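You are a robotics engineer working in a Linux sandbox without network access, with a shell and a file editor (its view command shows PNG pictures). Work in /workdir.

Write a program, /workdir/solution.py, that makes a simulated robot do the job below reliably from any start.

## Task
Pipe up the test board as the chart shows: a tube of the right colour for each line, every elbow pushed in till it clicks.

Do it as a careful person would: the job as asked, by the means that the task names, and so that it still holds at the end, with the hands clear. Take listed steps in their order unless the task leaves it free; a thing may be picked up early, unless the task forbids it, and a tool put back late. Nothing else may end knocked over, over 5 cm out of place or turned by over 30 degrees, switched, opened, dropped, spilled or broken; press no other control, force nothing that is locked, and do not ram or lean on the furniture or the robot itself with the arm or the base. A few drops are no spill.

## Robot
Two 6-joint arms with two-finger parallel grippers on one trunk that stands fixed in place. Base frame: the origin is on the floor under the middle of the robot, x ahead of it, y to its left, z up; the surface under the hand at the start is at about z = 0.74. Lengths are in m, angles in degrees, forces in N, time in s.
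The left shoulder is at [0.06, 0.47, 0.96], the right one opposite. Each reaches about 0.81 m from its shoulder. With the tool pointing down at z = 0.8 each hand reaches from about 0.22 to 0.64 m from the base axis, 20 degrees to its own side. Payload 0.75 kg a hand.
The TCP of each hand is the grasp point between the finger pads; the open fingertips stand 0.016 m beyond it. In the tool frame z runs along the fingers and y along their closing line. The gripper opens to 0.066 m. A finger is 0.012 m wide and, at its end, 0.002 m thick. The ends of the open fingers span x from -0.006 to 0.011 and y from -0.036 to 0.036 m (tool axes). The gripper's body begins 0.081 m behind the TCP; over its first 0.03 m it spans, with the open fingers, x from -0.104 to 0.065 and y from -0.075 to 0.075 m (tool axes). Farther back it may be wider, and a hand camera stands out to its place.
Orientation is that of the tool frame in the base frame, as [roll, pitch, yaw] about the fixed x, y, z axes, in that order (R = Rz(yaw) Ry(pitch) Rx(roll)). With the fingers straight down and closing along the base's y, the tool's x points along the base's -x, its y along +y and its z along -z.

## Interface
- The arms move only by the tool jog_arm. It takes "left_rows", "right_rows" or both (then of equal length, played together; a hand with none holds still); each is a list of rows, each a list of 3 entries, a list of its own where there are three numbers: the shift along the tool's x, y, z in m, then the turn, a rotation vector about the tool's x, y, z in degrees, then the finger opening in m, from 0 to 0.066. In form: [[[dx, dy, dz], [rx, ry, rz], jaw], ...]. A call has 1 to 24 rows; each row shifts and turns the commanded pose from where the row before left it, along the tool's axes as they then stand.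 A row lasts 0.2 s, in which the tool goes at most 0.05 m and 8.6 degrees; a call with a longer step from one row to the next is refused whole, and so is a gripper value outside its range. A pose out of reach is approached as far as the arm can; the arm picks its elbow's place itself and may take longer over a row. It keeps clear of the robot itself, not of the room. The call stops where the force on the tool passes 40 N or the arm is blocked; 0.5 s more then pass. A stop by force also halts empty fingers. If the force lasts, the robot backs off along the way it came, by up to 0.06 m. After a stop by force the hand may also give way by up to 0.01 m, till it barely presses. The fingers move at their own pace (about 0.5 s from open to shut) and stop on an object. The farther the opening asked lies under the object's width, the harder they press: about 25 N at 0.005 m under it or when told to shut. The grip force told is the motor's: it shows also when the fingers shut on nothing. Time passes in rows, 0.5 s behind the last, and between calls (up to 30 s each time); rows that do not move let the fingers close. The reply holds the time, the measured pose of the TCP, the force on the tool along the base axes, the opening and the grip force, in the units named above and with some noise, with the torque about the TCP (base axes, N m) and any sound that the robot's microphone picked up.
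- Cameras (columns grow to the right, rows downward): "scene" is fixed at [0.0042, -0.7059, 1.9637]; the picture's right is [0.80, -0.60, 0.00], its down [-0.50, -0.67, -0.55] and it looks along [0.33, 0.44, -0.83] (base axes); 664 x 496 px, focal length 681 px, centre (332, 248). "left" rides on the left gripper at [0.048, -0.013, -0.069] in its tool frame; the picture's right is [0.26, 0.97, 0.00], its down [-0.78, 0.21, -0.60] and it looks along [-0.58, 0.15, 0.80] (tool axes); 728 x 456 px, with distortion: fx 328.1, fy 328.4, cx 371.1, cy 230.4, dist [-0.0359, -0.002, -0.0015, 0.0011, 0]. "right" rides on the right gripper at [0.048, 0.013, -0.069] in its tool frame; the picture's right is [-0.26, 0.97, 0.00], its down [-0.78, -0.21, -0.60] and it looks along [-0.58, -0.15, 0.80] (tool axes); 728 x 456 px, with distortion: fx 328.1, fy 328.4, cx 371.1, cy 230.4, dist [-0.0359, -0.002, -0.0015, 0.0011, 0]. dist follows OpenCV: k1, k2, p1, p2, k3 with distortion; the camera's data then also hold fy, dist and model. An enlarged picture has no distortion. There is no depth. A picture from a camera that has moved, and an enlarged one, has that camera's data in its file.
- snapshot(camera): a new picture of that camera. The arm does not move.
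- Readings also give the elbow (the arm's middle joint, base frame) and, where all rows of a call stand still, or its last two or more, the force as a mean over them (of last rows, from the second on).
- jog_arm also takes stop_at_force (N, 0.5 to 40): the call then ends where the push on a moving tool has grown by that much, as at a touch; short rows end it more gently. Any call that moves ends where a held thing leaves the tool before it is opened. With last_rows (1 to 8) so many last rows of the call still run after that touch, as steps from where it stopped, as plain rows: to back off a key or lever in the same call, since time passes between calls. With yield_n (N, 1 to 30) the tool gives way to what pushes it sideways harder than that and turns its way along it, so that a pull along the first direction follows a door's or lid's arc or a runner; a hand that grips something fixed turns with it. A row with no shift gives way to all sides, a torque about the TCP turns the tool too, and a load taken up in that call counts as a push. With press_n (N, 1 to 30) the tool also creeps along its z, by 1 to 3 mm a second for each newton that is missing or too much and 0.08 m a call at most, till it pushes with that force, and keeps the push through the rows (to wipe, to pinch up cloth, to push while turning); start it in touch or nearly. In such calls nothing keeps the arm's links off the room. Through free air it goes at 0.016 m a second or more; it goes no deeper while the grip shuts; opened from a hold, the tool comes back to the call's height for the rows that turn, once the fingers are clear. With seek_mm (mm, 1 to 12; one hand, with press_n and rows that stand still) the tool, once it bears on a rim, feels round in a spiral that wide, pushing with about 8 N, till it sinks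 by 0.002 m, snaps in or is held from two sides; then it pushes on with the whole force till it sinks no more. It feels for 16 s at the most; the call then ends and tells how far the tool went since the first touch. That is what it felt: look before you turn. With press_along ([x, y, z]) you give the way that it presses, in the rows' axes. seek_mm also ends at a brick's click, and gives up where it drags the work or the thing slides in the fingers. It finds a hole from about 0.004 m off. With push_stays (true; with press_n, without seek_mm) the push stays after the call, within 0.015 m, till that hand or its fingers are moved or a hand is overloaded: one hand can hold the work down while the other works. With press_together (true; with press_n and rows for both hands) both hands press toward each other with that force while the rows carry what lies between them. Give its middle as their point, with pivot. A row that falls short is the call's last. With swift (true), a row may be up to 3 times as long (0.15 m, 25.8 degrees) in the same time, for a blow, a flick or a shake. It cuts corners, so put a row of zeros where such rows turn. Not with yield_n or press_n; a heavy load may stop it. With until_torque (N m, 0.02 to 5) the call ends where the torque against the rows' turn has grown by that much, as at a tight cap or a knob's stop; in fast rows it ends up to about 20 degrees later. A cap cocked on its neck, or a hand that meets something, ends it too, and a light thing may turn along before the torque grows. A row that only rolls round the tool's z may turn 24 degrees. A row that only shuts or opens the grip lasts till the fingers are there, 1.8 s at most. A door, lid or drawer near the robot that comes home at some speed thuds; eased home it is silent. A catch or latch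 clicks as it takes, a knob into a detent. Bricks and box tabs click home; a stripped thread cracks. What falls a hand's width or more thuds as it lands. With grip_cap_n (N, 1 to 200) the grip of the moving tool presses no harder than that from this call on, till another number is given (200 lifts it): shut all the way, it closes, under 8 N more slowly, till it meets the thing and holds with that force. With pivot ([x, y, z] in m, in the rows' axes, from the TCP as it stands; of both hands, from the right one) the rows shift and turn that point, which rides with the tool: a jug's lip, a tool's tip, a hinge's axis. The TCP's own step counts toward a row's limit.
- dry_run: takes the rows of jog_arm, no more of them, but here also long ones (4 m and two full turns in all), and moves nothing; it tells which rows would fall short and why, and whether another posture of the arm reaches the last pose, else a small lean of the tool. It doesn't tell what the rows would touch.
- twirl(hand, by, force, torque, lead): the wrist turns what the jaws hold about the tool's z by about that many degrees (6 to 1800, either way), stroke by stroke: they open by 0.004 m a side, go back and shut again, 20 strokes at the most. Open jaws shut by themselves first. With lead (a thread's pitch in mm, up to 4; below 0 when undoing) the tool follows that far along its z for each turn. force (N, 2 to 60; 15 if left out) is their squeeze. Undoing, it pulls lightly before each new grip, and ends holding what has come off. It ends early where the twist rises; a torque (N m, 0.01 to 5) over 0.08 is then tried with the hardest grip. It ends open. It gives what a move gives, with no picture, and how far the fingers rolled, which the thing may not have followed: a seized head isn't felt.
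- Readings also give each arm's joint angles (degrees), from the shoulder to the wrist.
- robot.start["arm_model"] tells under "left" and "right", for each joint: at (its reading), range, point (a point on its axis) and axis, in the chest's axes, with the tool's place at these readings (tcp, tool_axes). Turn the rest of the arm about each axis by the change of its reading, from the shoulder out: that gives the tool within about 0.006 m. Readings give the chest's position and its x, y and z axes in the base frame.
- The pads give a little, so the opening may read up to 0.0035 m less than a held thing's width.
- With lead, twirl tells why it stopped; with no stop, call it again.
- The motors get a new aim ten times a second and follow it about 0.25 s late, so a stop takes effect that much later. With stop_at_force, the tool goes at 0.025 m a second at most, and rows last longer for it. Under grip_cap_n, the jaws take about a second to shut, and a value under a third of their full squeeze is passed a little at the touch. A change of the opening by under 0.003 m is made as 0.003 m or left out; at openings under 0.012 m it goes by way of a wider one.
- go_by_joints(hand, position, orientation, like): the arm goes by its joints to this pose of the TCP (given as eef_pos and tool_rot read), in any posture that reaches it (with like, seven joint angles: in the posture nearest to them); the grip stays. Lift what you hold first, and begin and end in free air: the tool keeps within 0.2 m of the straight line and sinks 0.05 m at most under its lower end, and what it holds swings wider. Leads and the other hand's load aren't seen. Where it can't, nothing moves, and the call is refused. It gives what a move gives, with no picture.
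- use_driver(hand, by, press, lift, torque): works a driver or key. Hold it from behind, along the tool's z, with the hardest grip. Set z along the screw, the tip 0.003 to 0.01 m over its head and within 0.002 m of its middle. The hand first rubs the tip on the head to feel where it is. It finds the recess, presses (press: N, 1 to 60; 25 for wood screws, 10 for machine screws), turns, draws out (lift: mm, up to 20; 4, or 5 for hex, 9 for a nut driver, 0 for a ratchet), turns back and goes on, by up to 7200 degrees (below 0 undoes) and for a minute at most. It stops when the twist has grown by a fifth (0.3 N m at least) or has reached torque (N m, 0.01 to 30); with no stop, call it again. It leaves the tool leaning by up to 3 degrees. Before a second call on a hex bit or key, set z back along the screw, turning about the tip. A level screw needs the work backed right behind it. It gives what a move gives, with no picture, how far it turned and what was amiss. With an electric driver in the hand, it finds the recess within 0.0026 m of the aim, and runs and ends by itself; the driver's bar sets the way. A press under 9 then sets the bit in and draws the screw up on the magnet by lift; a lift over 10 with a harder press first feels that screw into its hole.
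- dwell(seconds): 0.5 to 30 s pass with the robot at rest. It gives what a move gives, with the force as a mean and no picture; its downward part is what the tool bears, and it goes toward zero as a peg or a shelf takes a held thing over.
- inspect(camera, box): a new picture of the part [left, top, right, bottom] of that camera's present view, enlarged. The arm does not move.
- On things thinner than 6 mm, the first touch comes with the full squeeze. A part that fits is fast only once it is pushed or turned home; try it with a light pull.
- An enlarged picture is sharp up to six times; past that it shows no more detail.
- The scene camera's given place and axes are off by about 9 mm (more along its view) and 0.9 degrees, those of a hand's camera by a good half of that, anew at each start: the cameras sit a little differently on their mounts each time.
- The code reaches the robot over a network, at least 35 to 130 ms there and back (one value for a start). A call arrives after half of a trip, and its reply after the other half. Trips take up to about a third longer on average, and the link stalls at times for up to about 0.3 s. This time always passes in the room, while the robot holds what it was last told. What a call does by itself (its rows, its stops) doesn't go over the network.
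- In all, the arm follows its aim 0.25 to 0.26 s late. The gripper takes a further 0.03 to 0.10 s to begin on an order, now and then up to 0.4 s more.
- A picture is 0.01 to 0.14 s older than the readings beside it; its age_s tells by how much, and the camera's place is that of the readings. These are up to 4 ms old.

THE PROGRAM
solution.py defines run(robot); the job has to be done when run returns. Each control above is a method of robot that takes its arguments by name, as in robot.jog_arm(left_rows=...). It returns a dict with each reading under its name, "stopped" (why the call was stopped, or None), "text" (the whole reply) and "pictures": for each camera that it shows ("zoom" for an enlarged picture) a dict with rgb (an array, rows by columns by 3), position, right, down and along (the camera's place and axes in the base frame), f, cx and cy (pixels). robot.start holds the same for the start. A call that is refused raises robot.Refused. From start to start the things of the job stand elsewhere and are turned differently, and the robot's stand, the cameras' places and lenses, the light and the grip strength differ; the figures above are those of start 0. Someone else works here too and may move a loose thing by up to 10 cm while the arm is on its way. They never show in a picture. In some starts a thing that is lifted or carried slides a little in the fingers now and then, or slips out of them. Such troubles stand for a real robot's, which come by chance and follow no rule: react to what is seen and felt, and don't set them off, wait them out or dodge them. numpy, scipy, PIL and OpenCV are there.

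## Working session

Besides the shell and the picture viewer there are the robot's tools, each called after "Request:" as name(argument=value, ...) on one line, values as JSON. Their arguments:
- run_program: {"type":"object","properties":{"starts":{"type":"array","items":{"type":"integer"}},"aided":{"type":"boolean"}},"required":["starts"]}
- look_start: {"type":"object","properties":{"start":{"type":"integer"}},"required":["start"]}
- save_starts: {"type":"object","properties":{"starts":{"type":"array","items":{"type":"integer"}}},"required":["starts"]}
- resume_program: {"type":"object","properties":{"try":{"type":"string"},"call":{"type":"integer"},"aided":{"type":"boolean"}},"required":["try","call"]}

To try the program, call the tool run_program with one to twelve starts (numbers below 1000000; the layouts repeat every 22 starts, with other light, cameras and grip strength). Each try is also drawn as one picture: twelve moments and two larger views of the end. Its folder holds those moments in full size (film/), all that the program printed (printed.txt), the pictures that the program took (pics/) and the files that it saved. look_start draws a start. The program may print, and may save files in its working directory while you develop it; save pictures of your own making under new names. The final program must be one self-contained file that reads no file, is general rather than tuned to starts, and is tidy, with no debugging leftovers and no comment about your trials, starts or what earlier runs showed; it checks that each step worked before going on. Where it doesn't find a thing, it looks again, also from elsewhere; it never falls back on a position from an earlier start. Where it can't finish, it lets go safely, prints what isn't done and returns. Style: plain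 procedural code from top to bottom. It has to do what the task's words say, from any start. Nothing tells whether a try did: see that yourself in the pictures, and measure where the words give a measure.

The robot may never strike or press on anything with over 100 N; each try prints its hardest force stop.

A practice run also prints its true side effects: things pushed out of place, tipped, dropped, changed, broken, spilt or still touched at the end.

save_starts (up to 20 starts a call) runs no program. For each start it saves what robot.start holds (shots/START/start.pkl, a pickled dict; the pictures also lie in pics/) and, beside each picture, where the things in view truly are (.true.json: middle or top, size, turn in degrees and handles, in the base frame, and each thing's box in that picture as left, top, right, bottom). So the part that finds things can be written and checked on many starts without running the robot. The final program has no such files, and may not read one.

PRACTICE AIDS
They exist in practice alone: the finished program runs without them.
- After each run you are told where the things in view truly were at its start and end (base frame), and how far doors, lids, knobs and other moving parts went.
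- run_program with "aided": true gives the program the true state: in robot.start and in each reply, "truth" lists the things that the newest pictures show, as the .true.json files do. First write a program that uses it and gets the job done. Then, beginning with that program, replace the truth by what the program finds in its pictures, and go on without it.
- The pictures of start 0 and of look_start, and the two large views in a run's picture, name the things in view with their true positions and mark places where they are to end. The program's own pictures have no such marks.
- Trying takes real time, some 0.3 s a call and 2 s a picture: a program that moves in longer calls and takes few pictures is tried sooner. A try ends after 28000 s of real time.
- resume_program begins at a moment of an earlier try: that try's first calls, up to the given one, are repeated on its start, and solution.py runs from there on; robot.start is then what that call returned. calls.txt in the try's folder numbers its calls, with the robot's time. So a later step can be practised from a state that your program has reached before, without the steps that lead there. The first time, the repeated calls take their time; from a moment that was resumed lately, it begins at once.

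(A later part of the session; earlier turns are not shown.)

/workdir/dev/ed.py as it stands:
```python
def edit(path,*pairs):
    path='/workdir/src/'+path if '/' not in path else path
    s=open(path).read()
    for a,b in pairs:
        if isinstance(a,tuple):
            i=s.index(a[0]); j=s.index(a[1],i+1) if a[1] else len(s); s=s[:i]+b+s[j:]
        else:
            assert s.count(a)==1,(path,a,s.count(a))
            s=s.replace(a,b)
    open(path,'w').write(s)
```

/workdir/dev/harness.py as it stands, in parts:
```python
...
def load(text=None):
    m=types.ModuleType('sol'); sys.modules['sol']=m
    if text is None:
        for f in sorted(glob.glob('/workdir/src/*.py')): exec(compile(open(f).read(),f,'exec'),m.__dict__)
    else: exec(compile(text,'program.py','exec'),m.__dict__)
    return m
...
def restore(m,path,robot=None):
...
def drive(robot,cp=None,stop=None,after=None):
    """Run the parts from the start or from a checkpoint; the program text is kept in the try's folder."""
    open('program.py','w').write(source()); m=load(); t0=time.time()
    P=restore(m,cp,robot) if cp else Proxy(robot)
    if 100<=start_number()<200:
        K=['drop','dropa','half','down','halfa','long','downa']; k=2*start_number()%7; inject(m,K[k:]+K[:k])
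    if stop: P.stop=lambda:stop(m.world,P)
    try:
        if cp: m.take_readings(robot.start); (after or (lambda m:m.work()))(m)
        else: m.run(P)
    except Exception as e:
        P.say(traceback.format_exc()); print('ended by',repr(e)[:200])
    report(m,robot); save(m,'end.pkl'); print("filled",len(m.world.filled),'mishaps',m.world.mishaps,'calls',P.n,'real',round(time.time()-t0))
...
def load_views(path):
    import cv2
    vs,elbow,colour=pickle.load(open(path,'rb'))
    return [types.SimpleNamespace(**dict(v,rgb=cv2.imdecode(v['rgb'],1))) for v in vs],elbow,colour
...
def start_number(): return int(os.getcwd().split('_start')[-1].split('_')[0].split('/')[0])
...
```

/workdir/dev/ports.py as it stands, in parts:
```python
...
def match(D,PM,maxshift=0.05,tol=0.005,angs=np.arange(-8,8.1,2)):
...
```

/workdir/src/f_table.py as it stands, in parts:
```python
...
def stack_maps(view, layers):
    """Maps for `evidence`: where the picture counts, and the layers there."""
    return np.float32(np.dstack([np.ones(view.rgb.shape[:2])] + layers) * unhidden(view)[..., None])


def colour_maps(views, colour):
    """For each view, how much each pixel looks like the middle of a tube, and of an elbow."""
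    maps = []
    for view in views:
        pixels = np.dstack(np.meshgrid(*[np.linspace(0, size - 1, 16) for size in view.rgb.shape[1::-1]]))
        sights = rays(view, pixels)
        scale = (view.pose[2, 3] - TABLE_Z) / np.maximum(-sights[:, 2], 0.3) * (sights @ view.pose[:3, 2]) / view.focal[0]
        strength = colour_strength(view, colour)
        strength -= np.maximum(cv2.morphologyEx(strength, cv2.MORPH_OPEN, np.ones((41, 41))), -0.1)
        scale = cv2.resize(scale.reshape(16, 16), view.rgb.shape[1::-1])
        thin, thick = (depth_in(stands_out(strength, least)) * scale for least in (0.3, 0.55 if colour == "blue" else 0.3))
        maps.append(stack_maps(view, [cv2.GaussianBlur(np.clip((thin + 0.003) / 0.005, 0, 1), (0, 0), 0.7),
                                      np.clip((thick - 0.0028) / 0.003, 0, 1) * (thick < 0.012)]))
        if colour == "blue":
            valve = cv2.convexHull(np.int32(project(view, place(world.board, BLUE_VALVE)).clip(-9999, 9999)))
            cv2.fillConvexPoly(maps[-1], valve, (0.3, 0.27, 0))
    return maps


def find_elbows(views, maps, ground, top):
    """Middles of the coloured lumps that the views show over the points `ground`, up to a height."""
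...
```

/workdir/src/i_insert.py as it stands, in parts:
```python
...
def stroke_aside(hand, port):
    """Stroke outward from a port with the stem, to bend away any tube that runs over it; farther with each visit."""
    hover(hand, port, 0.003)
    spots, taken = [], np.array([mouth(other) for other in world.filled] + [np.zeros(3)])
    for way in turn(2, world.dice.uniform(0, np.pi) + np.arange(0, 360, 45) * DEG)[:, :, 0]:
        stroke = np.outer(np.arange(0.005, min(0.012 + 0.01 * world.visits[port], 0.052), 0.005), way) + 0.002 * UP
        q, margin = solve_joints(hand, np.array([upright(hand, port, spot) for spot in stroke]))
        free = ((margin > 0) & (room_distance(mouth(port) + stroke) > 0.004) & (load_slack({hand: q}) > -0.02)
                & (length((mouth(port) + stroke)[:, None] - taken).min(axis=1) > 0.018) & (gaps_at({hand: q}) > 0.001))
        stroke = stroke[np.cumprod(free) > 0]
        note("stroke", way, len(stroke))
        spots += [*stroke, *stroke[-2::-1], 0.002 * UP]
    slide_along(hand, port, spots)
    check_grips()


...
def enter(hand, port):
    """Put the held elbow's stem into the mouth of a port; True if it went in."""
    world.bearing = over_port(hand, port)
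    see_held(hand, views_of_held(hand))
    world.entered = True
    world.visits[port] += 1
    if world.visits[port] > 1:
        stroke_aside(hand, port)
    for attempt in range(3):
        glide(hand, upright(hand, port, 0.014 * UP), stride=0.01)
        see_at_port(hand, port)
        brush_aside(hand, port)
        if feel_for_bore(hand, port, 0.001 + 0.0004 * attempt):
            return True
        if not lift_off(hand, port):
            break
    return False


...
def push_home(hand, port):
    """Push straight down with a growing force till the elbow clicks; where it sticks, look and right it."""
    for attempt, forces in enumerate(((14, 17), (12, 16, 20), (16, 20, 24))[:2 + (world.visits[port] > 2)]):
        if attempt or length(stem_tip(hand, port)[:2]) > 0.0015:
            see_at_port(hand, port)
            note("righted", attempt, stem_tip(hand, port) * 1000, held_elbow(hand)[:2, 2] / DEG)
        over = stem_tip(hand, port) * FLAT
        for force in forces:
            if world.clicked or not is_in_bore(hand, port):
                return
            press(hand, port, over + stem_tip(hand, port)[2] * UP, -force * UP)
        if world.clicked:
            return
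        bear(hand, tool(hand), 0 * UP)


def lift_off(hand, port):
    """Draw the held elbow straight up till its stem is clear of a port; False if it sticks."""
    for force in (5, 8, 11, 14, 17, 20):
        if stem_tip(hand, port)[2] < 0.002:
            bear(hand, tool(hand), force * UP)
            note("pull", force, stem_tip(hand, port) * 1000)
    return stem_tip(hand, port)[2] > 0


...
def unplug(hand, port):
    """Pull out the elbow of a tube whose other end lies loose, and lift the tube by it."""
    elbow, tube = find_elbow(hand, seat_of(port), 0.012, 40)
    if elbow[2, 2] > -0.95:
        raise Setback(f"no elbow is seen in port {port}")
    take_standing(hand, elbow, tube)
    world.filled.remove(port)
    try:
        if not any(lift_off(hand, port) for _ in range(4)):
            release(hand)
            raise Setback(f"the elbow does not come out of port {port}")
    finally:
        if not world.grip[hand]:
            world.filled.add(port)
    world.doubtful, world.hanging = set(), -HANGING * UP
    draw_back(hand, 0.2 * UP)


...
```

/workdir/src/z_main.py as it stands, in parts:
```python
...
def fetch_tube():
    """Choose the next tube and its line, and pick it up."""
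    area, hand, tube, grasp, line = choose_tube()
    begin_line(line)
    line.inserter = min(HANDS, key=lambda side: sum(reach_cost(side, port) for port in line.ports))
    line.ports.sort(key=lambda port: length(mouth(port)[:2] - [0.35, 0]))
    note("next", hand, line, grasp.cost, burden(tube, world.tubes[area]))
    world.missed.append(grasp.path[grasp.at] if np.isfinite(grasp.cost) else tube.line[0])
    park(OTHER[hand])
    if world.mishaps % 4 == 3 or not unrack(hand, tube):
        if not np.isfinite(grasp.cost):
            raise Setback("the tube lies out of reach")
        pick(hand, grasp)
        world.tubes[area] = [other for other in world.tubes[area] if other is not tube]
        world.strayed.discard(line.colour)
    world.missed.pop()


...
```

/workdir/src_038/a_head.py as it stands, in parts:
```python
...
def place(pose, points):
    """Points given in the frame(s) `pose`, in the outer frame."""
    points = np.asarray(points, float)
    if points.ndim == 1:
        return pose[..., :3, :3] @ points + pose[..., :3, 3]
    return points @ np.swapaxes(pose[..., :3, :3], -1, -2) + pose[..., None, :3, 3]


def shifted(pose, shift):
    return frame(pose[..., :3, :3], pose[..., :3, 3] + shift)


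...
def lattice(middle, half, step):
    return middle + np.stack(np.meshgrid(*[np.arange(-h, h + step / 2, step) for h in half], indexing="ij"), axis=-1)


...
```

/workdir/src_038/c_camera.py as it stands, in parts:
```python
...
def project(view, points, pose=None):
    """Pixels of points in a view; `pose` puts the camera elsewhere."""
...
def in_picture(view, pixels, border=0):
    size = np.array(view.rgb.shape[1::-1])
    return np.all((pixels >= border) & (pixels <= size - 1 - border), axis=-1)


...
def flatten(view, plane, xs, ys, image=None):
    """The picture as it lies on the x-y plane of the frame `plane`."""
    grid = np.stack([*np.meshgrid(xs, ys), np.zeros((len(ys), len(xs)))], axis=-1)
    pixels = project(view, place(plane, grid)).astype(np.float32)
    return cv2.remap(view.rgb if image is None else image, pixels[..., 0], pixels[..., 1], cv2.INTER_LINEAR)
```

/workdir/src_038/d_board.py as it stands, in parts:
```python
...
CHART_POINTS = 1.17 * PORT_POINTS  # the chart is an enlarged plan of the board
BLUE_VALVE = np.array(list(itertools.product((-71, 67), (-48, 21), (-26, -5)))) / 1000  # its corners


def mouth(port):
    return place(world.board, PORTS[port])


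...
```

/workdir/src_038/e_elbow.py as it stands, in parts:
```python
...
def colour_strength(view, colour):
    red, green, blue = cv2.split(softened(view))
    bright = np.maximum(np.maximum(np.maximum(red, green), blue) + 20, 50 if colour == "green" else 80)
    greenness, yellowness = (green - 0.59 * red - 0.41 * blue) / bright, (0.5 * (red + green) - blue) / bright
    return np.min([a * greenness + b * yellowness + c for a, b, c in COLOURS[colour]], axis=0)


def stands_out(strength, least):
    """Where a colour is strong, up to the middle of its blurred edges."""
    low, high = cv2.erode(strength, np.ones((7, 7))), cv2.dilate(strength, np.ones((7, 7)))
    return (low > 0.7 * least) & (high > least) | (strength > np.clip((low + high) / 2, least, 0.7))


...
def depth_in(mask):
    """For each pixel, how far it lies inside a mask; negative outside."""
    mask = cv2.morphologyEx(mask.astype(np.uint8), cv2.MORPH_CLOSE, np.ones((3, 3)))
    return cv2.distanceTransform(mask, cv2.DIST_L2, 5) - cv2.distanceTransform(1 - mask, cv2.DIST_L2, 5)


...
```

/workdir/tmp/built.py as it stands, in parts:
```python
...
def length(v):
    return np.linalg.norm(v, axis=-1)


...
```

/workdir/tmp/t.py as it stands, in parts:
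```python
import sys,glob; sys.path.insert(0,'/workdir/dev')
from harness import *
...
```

View /workdir/tmp/a.png

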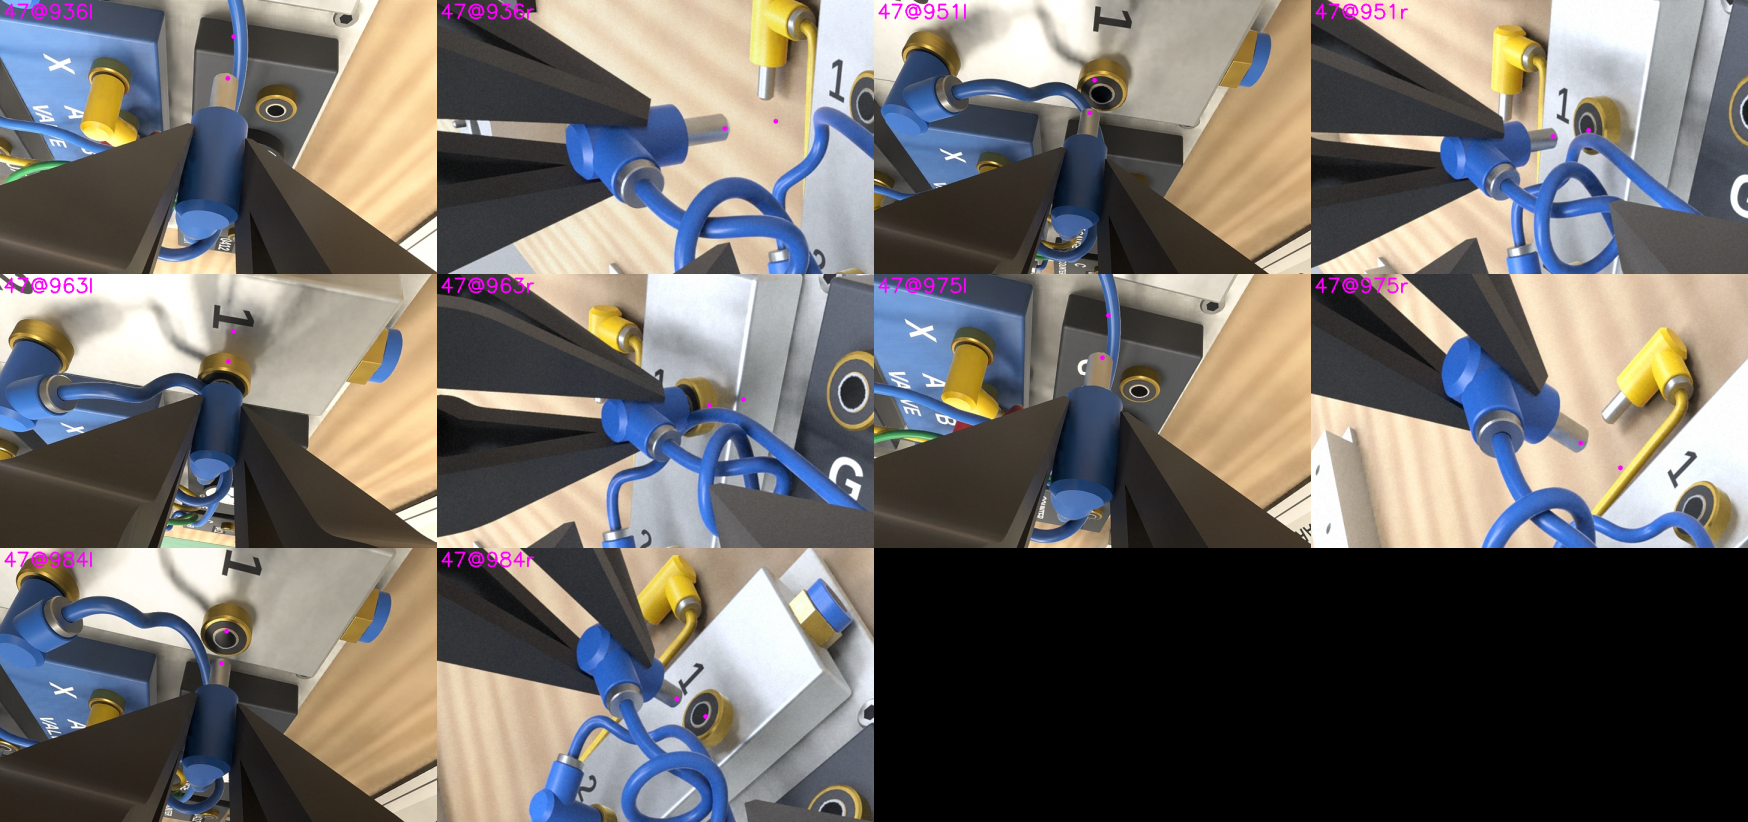

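```bash
cd /workdir; cat > tmp/e.py <<'E'
import sys; sys.path.insert(0,'/workdir/dev')
from ed import edit
edit('i_insert.py',("min(0.012 + 0.01 * world.visits[port], 0.052)","min(0.022 + 0.01 * world.visits[port], 0.062)"))
E
dev/py tmp/e.py
```

```text
(no output)
```

Request:
resume_program(try="038_start47", call=930, aided=true)

```text
start 47: the program ran to its end; ended at 1669 s after 36 calls; force stops 0; side effects: none; picture: runs/044_start47/film.png
truly, at the start (base frame, m): blue air tube middle [0.366, 0.219, 0.754]; blue elbow middle [0.267, 0.232, 0.753], turned -97.0 degrees; blue elbow middle [0.495, 0.209, 0.746], turned 166.0 degrees; blue air tube middle [0.64, -0.257, 0.743]; blue elbow middle [0.588, -0.142, 0.746], turned -179.0 degrees; blue elbow middle [0.624, -0.33, 0.747], turned 141.0 degrees; blue air tube middle [0.632, 0.353, 0.747]; blue elbow middle [0.513, 0.352, 0.747], turned 127.0 degrees; blue elbow middle [0.675, 0.383, 0.748], turned 177.0 degrees; yellow air tube middle [0.391, 0.128, 0.744]; yellow elbow middle [0.284, 0.112, 0.746], turned -151.0 degrees; yellow elbow middle [0.491, 0.158, 0.746], turned -92.0 degrees; yellow air tube middle [0.402, -0.384, 0.755]; yellow elbow middle [0.353, -0.372, 0.746], turned 150.0 degrees; yellow elbow middle [0.525, -0.387, 0.746], turned -180.0 degrees; red air tube middle [0.462, 0.323, 0.751]
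truly, at the end (base frame, m): blue air tube middle [0.497, 0.006, 0.781]; blue elbow middle [0.458, -0.083, 0.778], turned -88.0 degrees; blue elbow middle [0.448, 0.077, 0.778], turned -77.0 degrees; blue air tube middle [0.64, -0.257, 0.743]; blue elbow middle [0.588, -0.142, 0.746], turned -179.0 degrees; blue elbow middle [0.624, -0.33, 0.747], turned 141.0 degrees; blue air tube middle [0.471, 0.03, 0.783]; blue elbow middle [0.381, 0.015, 0.778], turned -96.0 degrees; blue elbow middle [0.5, 0.07, 0.781], turned 174.0 degrees; yellow air tube middle [0.391, 0.128, 0.744]; yellow elbow middle [0.284, 0.112, 0.746], turned -151.0 degrees; yellow elbow middle [0.491, 0.158, 0.746], turned -92.0 degrees; yellow air tube middle [0.457, -0.045, 0.776]; yellow elbow middle [0.456, 0.01, 0.777], turned -146.0 degrees; yellow elbow middle [0.38, -0.023, 0.777], turned -119.0 degrees; red air tube middle [0.437, -0.055, 0.788]
from (np.float64(0.0), '/workdir/runs/043_start47/cp0930.pkl')
ended by SystemError('dev stop')
seen 6 P:b1 2:b1 IN:b1 1:b4 X:y0 OUT:y0
filled 10 mishaps 0 calls 963 real 92
```

```bash
cd /workdir; d=$(ls -d runs/044*); grep -E "press|SETB|heard" $d/log.txt | cut -c1-140 | sed -E 's/\.([0-9])[0-9]+/.\1/g; s/ +/ /g' | head -40; ls runs/03[78]_start*/v*_tubes.pkl | wc -l; ls runs/038_start*/v*_tubes.pkl | tr '\n' ' '
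```

```text
[950 1645s] press [ 1.0 -0.2 0. ] [-0. -0. -3.] tip [ 0.2 -0.1 -3.2] [-14.7, 9.5, 5.4]
[951 1647s] press [ 0.2 -0.1 -3.2] [-0. -0. -8.] tip [ 0.2 -0.0 -6.0] [8.0, -4.7, 4.8]
[952 1649s] press [ 0.2 -0.0 -6.0] [ -0. -0. -12.] tip [ 0.0 -0.0 -9.2] [-8.3, 7.0, 14.4]
[953 1650s] press [ 0.0 -0.0 -9.2] [ -0. -0. -14.] tip [ 0.5 -0.0 -10.5] [9.0, -4.6, 20.0]
[954 1652s] press [ 0.0 -0.0 -10.5] [ -0. -0. -17.] tip [ 0.5 -0.0 -10.7] [-3.5, 2.6, 23.1]
[958 1659s] press [ 0.0 -0.4 -10.0] [ -0. -0. -12.] tip [ 0.3 -0.0 -10.4] [-7.1, 4.6, 15.6]
[959 1660s] press [ 0.0 -0.4 -10.4] [ -0. -0. -16.] tip [ 0.3 -0.3 -11.3] [6.9, -2.3, 22.6]
[960 1662s] reply: {'heard': 'snap'}
[960 1662s] press [ 0.0 -0.4 -11.3] [ -0. -0. -20.] tip [ 0.4 -0.0 -12.1] [4.4, -0.9, 27.1]
68
runs/038_start53/v0922_tubes.pkl runs/038_start53/v1033_tubes.pkl runs/038_start53/v1251_tubes.pkl runs/038_start53/v1360_tubes.pkl runs/038_start53/v1568_tubes.pkl runs/038_start53/v1765_tubes.pkl runs/038_start53/v1924_tubes.pkl runs/038_start53/v1957_tubes.pkl runs/038_start53/v2037_tubes.pkl runs/038_start53/v2118_tubes.pkl runs/038_start53/v2200_tubes.pkl runs/038_start53/v2282_tubes.pkl 
```

```bash
cd /workdir; cat > tmp/t.py <<'E'
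import re,glob,collections,numpy as np
rows=[]
for d in sorted(glob.glob('/workdir/runs/03[78]_start*')):
    L=open(d+'/log.txt').read().split('\n'); seq=[]; snap=False
    for l in L:
        if '== step' in l or ' above ' in l: seq=[]
        if "'snap'" in l: snap=True
        mm=re.match(r'\[(\d+) .*press \[(.*?)\] \[(.*?)\] tip \[(.*?)\]',l)
        if mm:
            f=-float(mm[3].split()[2]); z=float(mm[4].split()[2]); seq.append((f,round(z,1)))
            if snap: rows.append((d[11+3:]+'@'+mm[1],seq[:])); snap=False
c=collections.defaultdict(list)
for n,s in rows:
    fs=[f for f,z in s]; second=17 in fs[:-1]
    c[(second,s[-1][0])].append(s[-1][1])
    if second or s[-1][1]>-12.3: print(n,[x for x in s if x[0]>=12])
for k in sorted(c): print(k,len(c[k]),np.percentile(c[k],[0,5,50,95,100]).round(1))
E
dev/py tmp/t.py
```

```text
037_start114@1431 [(12.0, -11.2)]
037_start25@1184 [(12.0, -8.5), (14.0, -10.4), (17.0, -10.7), (12.0, -10.0), (16.0, -10.0), (19.0, -10.1), (12.0, -10.4), (16.0, -10.3), (20.0, -10.4), (16.0, -11.6), (20.0, -12.4), (24.0, -14.8)]
037_start29@458 [(12.0, -8.2), (14.0, -9.5), (17.0, -9.7), (12.0, -9.7), (16.0, -14.8)]
037_start38@494 [(12.0, -10.9)]
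037_start38@987 [(12.0, -7.8), (14.0, -12.0)]
037_start38@1047 [(12.0, -6.5), (14.0, -6.6), (17.0, -6.7), (12.0, -7.1), (16.0, -7.2), (19.0, -7.4), (12.0, -7.8), (16.0, -8.0), (20.0, -8.1), (16.0, -8.6), (20.0, -9.1), (24.0, -15.3)]
038_start45@1532 [(12.0, -10.7)]
038_start46@260 [(12.0, -8.9), (14.0, -9.4), (17.0, -12.1), (12.0, -14.3)]
038_start47@1244 []
038_start48@600 [(12.0, -12.1)]
038_start49@539 [(12.0, -11.1)]
038_start49@911 [(12.0, -7.9), (14.0, -11.9)]
038_start49@1133 [(12.0, -7.0), (14.0, -7.6), (17.0, -11.5)]
038_start52@900 [(12.0, -11.4)]
038_start54@1044 [(12.0, -8.0), (14.0, -9.0), (17.0, -10.7), (12.0, -9.4), (16.0, -15.1)]
(False, 3.0) 1 [-2.3 -2.3 -2.3 -2.3 -2.3]
(False, 12.0) 29 [-13.9 -13.8 -13.1 -11.  -10.7]
(False, 14.0) 233 [-16.  -14.6 -13.5 -12.8 -11.9]
(False, 17.0) 23 [-15.7 -15.2 -13.8 -12.3 -11.5]
(True, 12.0) 1 [-14.3 -14.3 -14.3 -14.3 -14.3]
(True, 16.0) 2 [-15.1 -15.1 -15.  -14.8 -14.8]
(True, 24.0) 2 [-15.3 -15.3 -15.  -14.8 -14.8]
```

```bash
cd /workdir; for x in 49@1133 49@539 45@1532 52@900; do s=${x%@*}; n=${x#*@}; echo "-- $x"; grep -E "next " runs/038_start$s/log.txt | awk -F'[][ ]' -v n=$n '$2<n' | tail -1 | cut -c1-110; grep -E "press|heard|== step|refit|ring" runs/038_start$s/log.txt | awk -F'[][ ]' -v n=$n '$2>n-14 && $2<=n+4' | sed -E 's/\.([0-9][0-9])[0-9]+/.\1/g; s/ +/ /g' | cut -c1-120; done
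```

```text
-- 49@1133
[967 1670s] next right namespace(colour='green', put_down=0, ports=['B', 'DOWN'], inserter='right') 0.6629 0
[1123 1935s] press [ 0.17 -1.15 0. ] [-0. -0. -3.] tip [ 1.28 -1.13 1.08] [-0.9, -1.8, 10.9]
[1124 1937s] press [-0.75 0.66 0. ] [-1.12 0.99 -4.5 ] tip [ 1.36 -1.30 0.99] [5.8, -0.1, 14.7]
[1125 1938s] press [1.91 2.38 0. ] [ 0.22 1.48 -4.5 ] tip [ 1.46 -1.14 0.80] [-12.3, -10.7, 13.8]
[1126 1940s] press [-1.88 -1.99 0. ] [-1.45 -0.36 -4.5 ] tip [ 0.65 -2.10 -1.37] [13.8, 7.9, 0.3]
[1127 1941s] press [ 2.45 1.57 -1.37] [ 0.66 1.34 -4.5 ] tip [ 1.01 -1.88 -4.50 ] [-12.3, -9.9, 7.1]
[1128 1943s] press [ 1.01 -1.88 -4.50 ] [-0. -0. -8.] tip [ 0.88 -1.94 -5.37] [9.5, 5.2, 3.9]
[1129 1945s] press [ 0.88 -1.94 -5.37] [ -0. -0. -12.] tip [ 0.84 -2.00 -7.02 ] [-6.7, -4.7, 15.1]
[1130 1945s] ring left []
[1131 1945s] ring right []
[1131 1945s] refit 0.71 shift [ 0.91 -0.88 0.37] turn [-1.96 2.27 -0.01]
[1132 1947s] press [ 0.55 0.41 -7.41] [ -0. -0. -14.] tip [ 0.75 -0.21 -7.56] [5.5, 2.9, 10.5]
[1133 1949s] reply: {'heard': 'snap'}
[1133 1949s] press [ 0.55 0.41 -7.56] [ -0. -0. -17.] tip [ 0.65 -0.85 -11.45] [-0.1, -1.6, 18.5]
[1136 1954s] == step {'left': None, 'right': None} 10
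-- 49@539
[402 714s] next left namespace(colour='blue', put_down=0, ports=['2', 'P'], inserter='right') 1.7917 0
[526 922s] ring left [[-0.07 -3.79 0. ]]
[527 922s] ring right []
[527 922s] refit 0.83 shift [-0.43 -0.23 0.39] turn [-0.15 -0.00 0.26]
[536 937s] press [-1.06 -0.17 0. ] [-0. -0. -3.] tip [-0.35 -0.03 -0.75] [-1.5, -2.1, 8.6]
[537 938s] press [ 0. 0. -0.75] [ 0. 0. -4.5] tip [ 0.04 0.24 -2.81] [-6.0, -8.2, 5.3]
[538 939s] press [ 0.04 0.24 -2.81] [-0. -0. -8.] tip [ 0.30 0.40 -6.72] [-0.6, 0.5, 9.7]
[539 941s] reply: {'heard': 'snap'}
[539 941s] press [ 0.30 0.40 -6.72] [ -0. -0. -12.] tip [ 0.08 -0.10 -11.06] [3.1, 4.4, 11.4]
[542 946s] == step {'left': None, 'right': None} 4
-- 45@1532
[1351 2320s] next right namespace(colour='blue', put_down=0, ports=['3', 'G'], inserter='left') 3.2781 0
[1519 2620s] refit 0.56 shift [-1.65 -0.16 -1.27] turn [-1.32 -4.17 8.12]
[1521 2622s] ring left [[0.24 0.07 0. ]]
[1522 2622s] ring right [[-1.32 0.88 0. ]]
[1522 2622s] refit 0.54 shift [ 1.04 -0.27 0.68] turn [-0.92 0.54 -7.25]
[1529 2637s] press [-0.16 -0.26 0. ] [-0. -0. -3.] tip [ 0.61 0.29 -2.03 ] [8.0, -8.7, 3.3]
[1530 2638s] press [ 0. 0. -2.03] [-0. -0. -4.5] tip [ 1.35 0.77 -3.82] [2.6, 3.2, 4.6]
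[1531 2640s] press [ 1.35 0.77 -3.82] [-0. -0. -8.] tip [ 0.97 0.68 -7.07 ] [-0.5, -1.5, 11.5]
[1532 2641s] reply: {'heard': 'snap'}
[1532 2641s] press [ 0.97 0.68 -7.07 ] [ -0. -0. -12.] tip [ 0.60 0.52 -10.71] [-2.2, 2.3, 12.2]
[1535 2646s] == step {'left': None, 'right': 'stem'} anchor 13
-- 52@900
[809 1399s] next left namespace(colour='blue', put_down=0, ports=['IN', '1'], inserter='left') 1.6316 0
[888 1540s] refit 0.87 shift [-0.27 0.66 -0.14 ] turn [ 0.62 -0.59 -0.76]
[890 1542s] ring left [[ 0.17 -0.44 0. ]]
[891 1542s] ring right []
[891 1542s] refit 0.70 shift [-0.42 0.22 0.16] turn [ 0.35 0.03 -0.39]
[897 1555s] press [0.02 0.60 0. ] [-0. -0. -3.] tip [-0.85 -0.00 -1.77] [-1.9, 3.6, 6.8]
[898 1556s] press [ 0. 0. -1.77] [ 0. 0. -4.5] tip [-0.87 -0.33 -3.57] [-5.0, 10.9, 8.6]
[899 1557s] press [-0.87 -0.33 -3.57] [-0. -0. -8.] tip [-0.66 -0.01 -6.79] [-4.1, 8.8, 9.5]
[900 1559s] reply: {'heard': 'snap'}
[900 1559s] press [-0.66 -0.01 -6.79] [ -0. -0. -12.] tip [ -0.59 0.21 -11.37] [2.2, -2.1, 9.6]
[903 1564s] == step {'left': None, 'right': 'stem'} anchor 7
```

```bash
cd /workdir; cat > tmp/e.py <<'E'
import sys; sys.path.insert(0,'/workdir/dev')
from ed import edit
edit('i_insert.py',("((14, 17), (12, 16, 20), (16, 20, 24))[:2 + (world.visits[port] > 2)]","((14, 17), (13, 17), (20, 24))[:2 + (world.visits[port] > 3)]"),
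("(5, 8, 11, 14, 17, 20):","(5, 8, 11, 14, 17, 19, 19, 20, 21, 22, 24):"),
("if not any(lift_off(hand, port) for _ in range(4)):","if not lift_off(hand, port):"))
E
dev/py tmp/e.py; cat dev/boards.py; ls runs/037_start*/v*_tubes.pkl | sed 's/runs.037_start//; s/_tubes.pkl//; s/.v/@/' | tr '\n' ' '
```

```text
import sys; from harness import *; import cv2
m=load(); ims=[]
for a in sys.argv[1:]:
    s,n=a.split('@'); f=[f for f in sorted(glob.glob(f'/workdir/runs/037_start{s}/v*_tubes.pkl')) if int(f.split('/v')[-1][:4])<=int(n)][-1]
    cp=[c for c in sorted(glob.glob(f'/workdir/runs/037_start{s}/cp*.pkl')) if int(c[-8:-4])<=int(n)][-1]
    restore(m,cp); vs,filled,_=load_views(f); W=m.world; W.filled=filled
    tubes=m.find_tubes(vs,m.table_points('board',0.004),0.064)
    plane=m.shifted(W.board,-0.02*m.UP); xs=np.arange(-0.27,0.27,0.0007); ys=np.arange(0.19,-0.19,-0.0007)
    best=max(vs,key=lambda v:m.in_picture(v,m.project(v,m.place(plane,m.lattice(0,(0.2,0.15,0),0.02).reshape(-1,3)))).mean()-0.5*v.pose[2,2])
    im=m.flatten(best,plane,xs,ys).copy()
    for t in tubes:
        e=best.pose[:3,3]; p=t.line; q=e+(p-e)*((plane[2,3]-e[2])/(p[:,2]-e[2]))[:,None]; q=m.place(m.inverse(plane),q)
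        px=np.int32(np.column_stack([(q[:,0]+0.27)/0.0007,(0.19-q[:,1])/0.0007]))
        if len(t.ports)<2:
            cv2.polylines(im,[px],False,(255,0,255),1); cv2.putText(im,f'{t.colour[0]}{t.score:.0f}{"*"*len(t.ports)}',px[0].tolist(),0,0.6,(255,255,255),2)
    cv2.putText(im,a,(5,25),0,0.8,(255,0,255),2); ims.append(im)
while len(ims)%2: ims.append(ims[0]*0)
cv2.imwrite('/workdir/tmp/a.png',np.vstack([np.hstack(ims[i:i+2]) for i in range(0,len(ims),2)])[...,::-1])
114@0291 114@0350 114@0451 114@0704 114@0882 114@1132 114@1549 115@0333 115@0560 115@0911 115@1033 115@1243 115@1305 115@1415 24@1369 25@0785 25@0942 25@1260 25@1304 25@1349 25@1395 25@1439 25@1484 25@1529 26@0840 26@1142 26@1193 26@1243 26@1309 26@1477 28@1028 28@1074 28@1123 28@1169 28@1215 28@1261 28@1307 28@1357 28@1404 28@1450 28@1600 38@0813 38@0877 38@1084 38@1135 38@1175 38@1226 38@1268 39@0304 39@0460 39@0520 39@0663 39@0805 40@0495 40@0534 40@0574 
```

```bash
cd /workdir; cat > tmp/e.py <<'E'
import sys; sys.path.insert(0,'/workdir/dev')
from ed import edit
edit('f_table.py',(('''        strength = colour_strength(view, colour)
''','''    return maps
'''),'''        scale = cv2.resize(scale.reshape(16, 16), view.rgb.shape[1::-1])
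        strength = colour_strength(view, colour)
        ground = np.maximum(cv2.morphologyEx(strength, cv2.MORPH_OPEN, np.ones((41, 41))), -0.1)
        if colour == "blue":
            corners = np.int32(project(view, place(world.board, BLUE_VALVE)).clip(-9999, 9999))
            valve = cv2.fillConvexPoly(np.zeros(strength.shape, np.uint8), cv2.convexHull(corners), 1) > 0
            ground[valve] = np.percentile(strength[valve], 70) - 0.12 if valve.any() else 0
        thin, thick = (depth_in(stands_out(strength - ground, least)) * scale for least in (0.3, 0.45 if colour == "blue" else 0.3))
        maps.append(stack_maps(view, [cv2.GaussianBlur(np.clip((thin + 0.003) / 0.005, 0, 1), (0, 0), 0.7),
                                      np.clip((thick - 0.0028) / 0.003, 0, 1) * (thick < 0.012)]))
'''))
edit('/workdir/dev/boards.py',("s,n=a.split('@');","s,n=a.split('@'); R='038' if 43<int(s)<57 else '037'; R,s=s.split(':') if ':' in s else (R,s);"),("runs/037_start{s}/v*","runs/{R}_start{s}/v*"),("runs/037_start{s}/cp*","runs/{R}_start{s}/cp*"),
("len(t.ports)<2","not t.seated"),('''{"*"*len(t.ports)}''',''))
E
dev/py tmp/e.py; cat > tmp/t.py <<'E'
import sys; from harness import *; import cv2
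m=load(); ims=[]
for R,s,n in [('038',53,1360),('038',53,1957),('037',28,1450),('037',114,1549)]:
    d=f'/workdir/runs/{R}_start{s}'; restore(m,[c for c in sorted(glob.glob(d+'/cp*.pkl')) if int(c[-8:-4])<=n][-1]); vs,filled,_=load_views(f'{d}/v{n:04d}_tubes.pkl'); W=m.world
    maps=m.colour_maps(vs,'blue'); plane=m.shifted(W.board,0*m.UP); xs=np.arange(-0.15,0.15,0.001); ys=np.arange(0.11,-0.11,-0.001)
    order=np.argsort([-m.in_picture(v,m.project(v,m.place(plane,m.lattice(0,(0.15,0.1,0),0.02).reshape(-1,3)))).mean() for v in vs])[:3]
    row=[]
    for k in order: row+=[m.flatten(vs[k],plane,xs,ys),np.uint8(255*m.flatten(vs[k],plane,xs,ys,maps[k])[...,[2,1,1]])]
    ims.append(np.hstack(row))
cv2.imwrite('/workdir/tmp/a.png',np.vstack(ims)[...,::-1])
E
dev/py tmp/t.py
```

```text
(no output)
```

View /workdir/tmp/a.png

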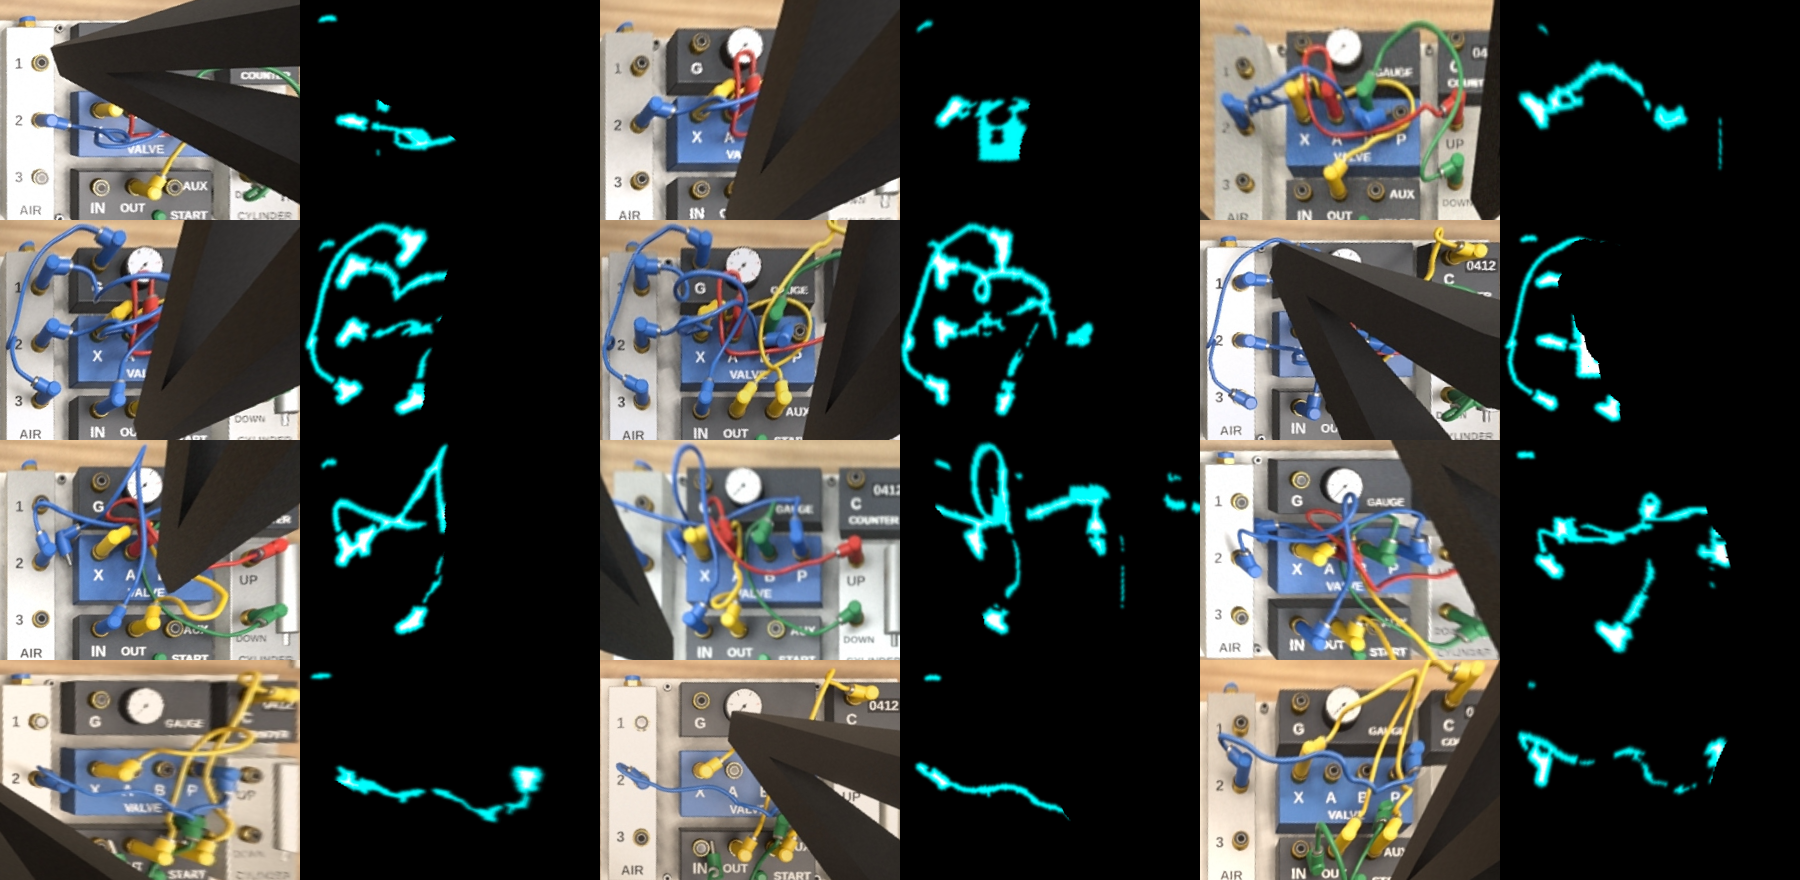

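```bash
cd /workdir; cat > tmp/e.py <<'E'
import sys; sys.path.insert(0,'/workdir/dev')
from ed import edit
edit('f_table.py',(('''        strength = colour_strength(view, colour)
''','''        maps.append('''),'''        strength = colour_strength(view, colour)
        if colour == "blue":
            dim_valve(view, strength)
        strength -= np.maximum(cv2.morphologyEx(strength, cv2.MORPH_OPEN, np.ones((41, 41))), -0.1)
        thin, thick = (depth_in(stands_out(strength, least)) * scale for least in (0.3, 0.55 if colour == "blue" else 0.3))
'''),
('def colour_maps(','''def dim_valve(view, strength):
    """Over the valve, count only what is bluer than the valve itself."""
    corners = np.int32(project(view, place(world.board, BLUE_VALVE)).clip(-9999, 9999))
    valve = (cv2.fillConvexPoly(np.zeros(strength.shape, np.uint8), cv2.convexHull(corners), 1) > 0) & (strength > 0.2)
    if valve.any():
        strength[valve] = np.maximum(1.6 * (strength[valve] - np.median(strength[valve])), 0)


def colour_maps('''))
E
dev/py tmp/e.py; T=560 dev/py dev/boards.py 53@1360 53@1957 28@1450 114@1549 25@1304 115@560
```

```text
(no output)
```

View /workdir/tmp/a.png

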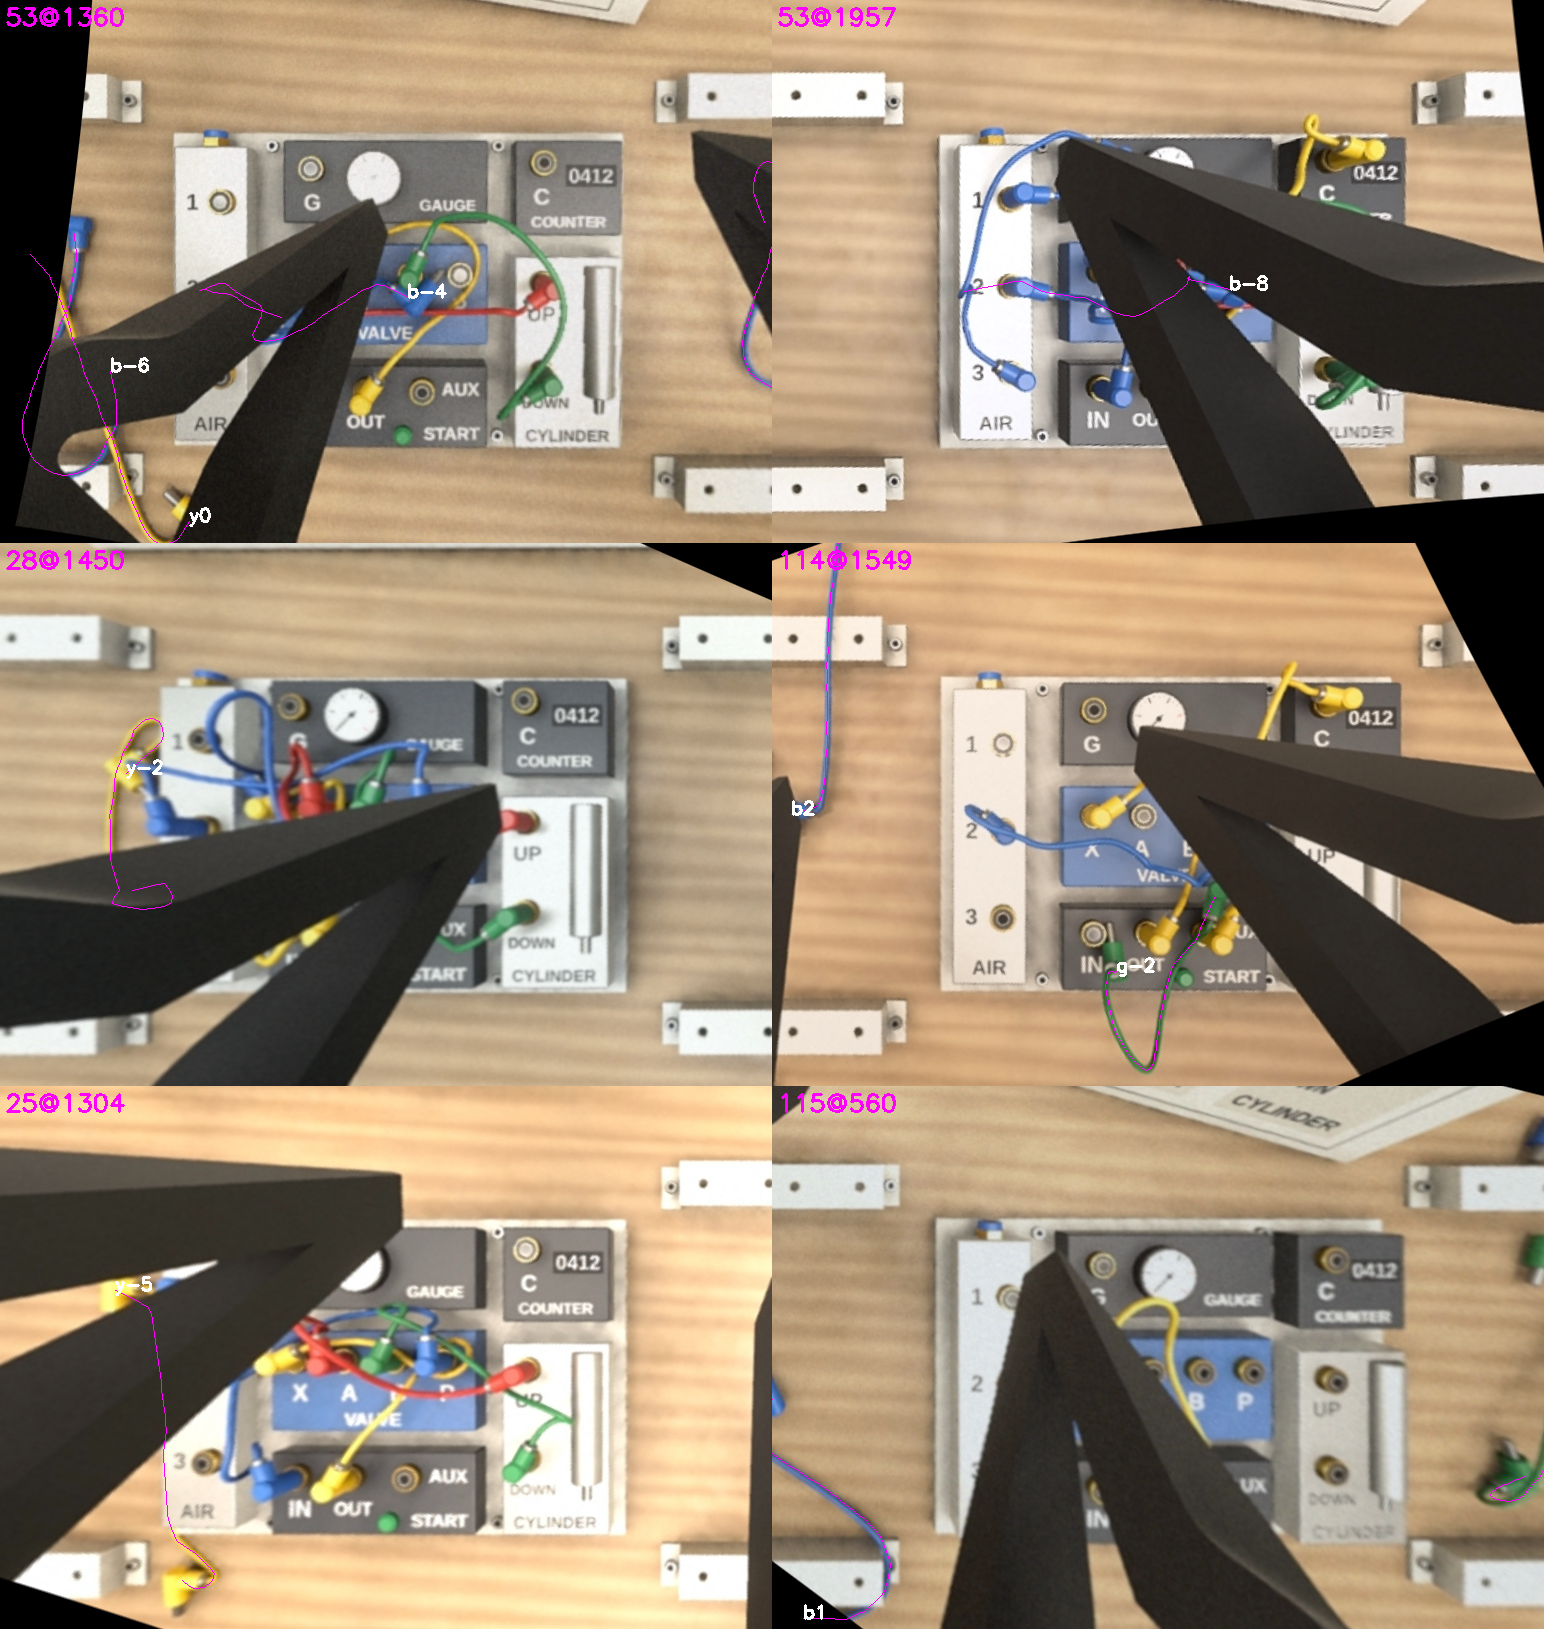

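```bash
cd /workdir; cat > tmp/e.py <<'E'
import sys; sys.path.insert(0,'/workdir/dev')
from ed import edit
edit('z_main.py',("    line.ports.sort(key=lambda port: length(mouth(port)[:2] - [0.35, 0]))\n",
"    line.ports.sort(key=lambda port: (line.colour == \"blue\" and port in VALVE_PORTS, length(mouth(port)[:2] - [0.35, 0])))\n"))
edit('d_board.py',("  # its corners\n","  # its corners\nVALVE_PORTS = \"X\", \"A\", \"B\", \"P\"  # where a blue elbow is hard to see, should it have to be taken again\n"))
edit('/workdir/dev/harness.py',("K=['drop','dropa','half','down','halfa','long','downa']; k=2*start_number()%7","K=['dropa',None,'dropa','drop',None,'downa','halfa']; k=2*start_number()%7"))
E
dev/py tmp/e.py; python3 dev/build.py tmp/built.py; bash dev/full.sh "P.n>2500"; df -h /workdir | tail -1; rm -rf runs/03[0-6]_start*/pics runs/02*_start*/pics; df -h /workdir | tail -1
```

```text
unused: set()
read_chart unused local {'error'}
2457 lines, longest 143
/dev/vda        252G   28G   54G  34% /
/dev/vda        252G   19G   63G  23% /
```

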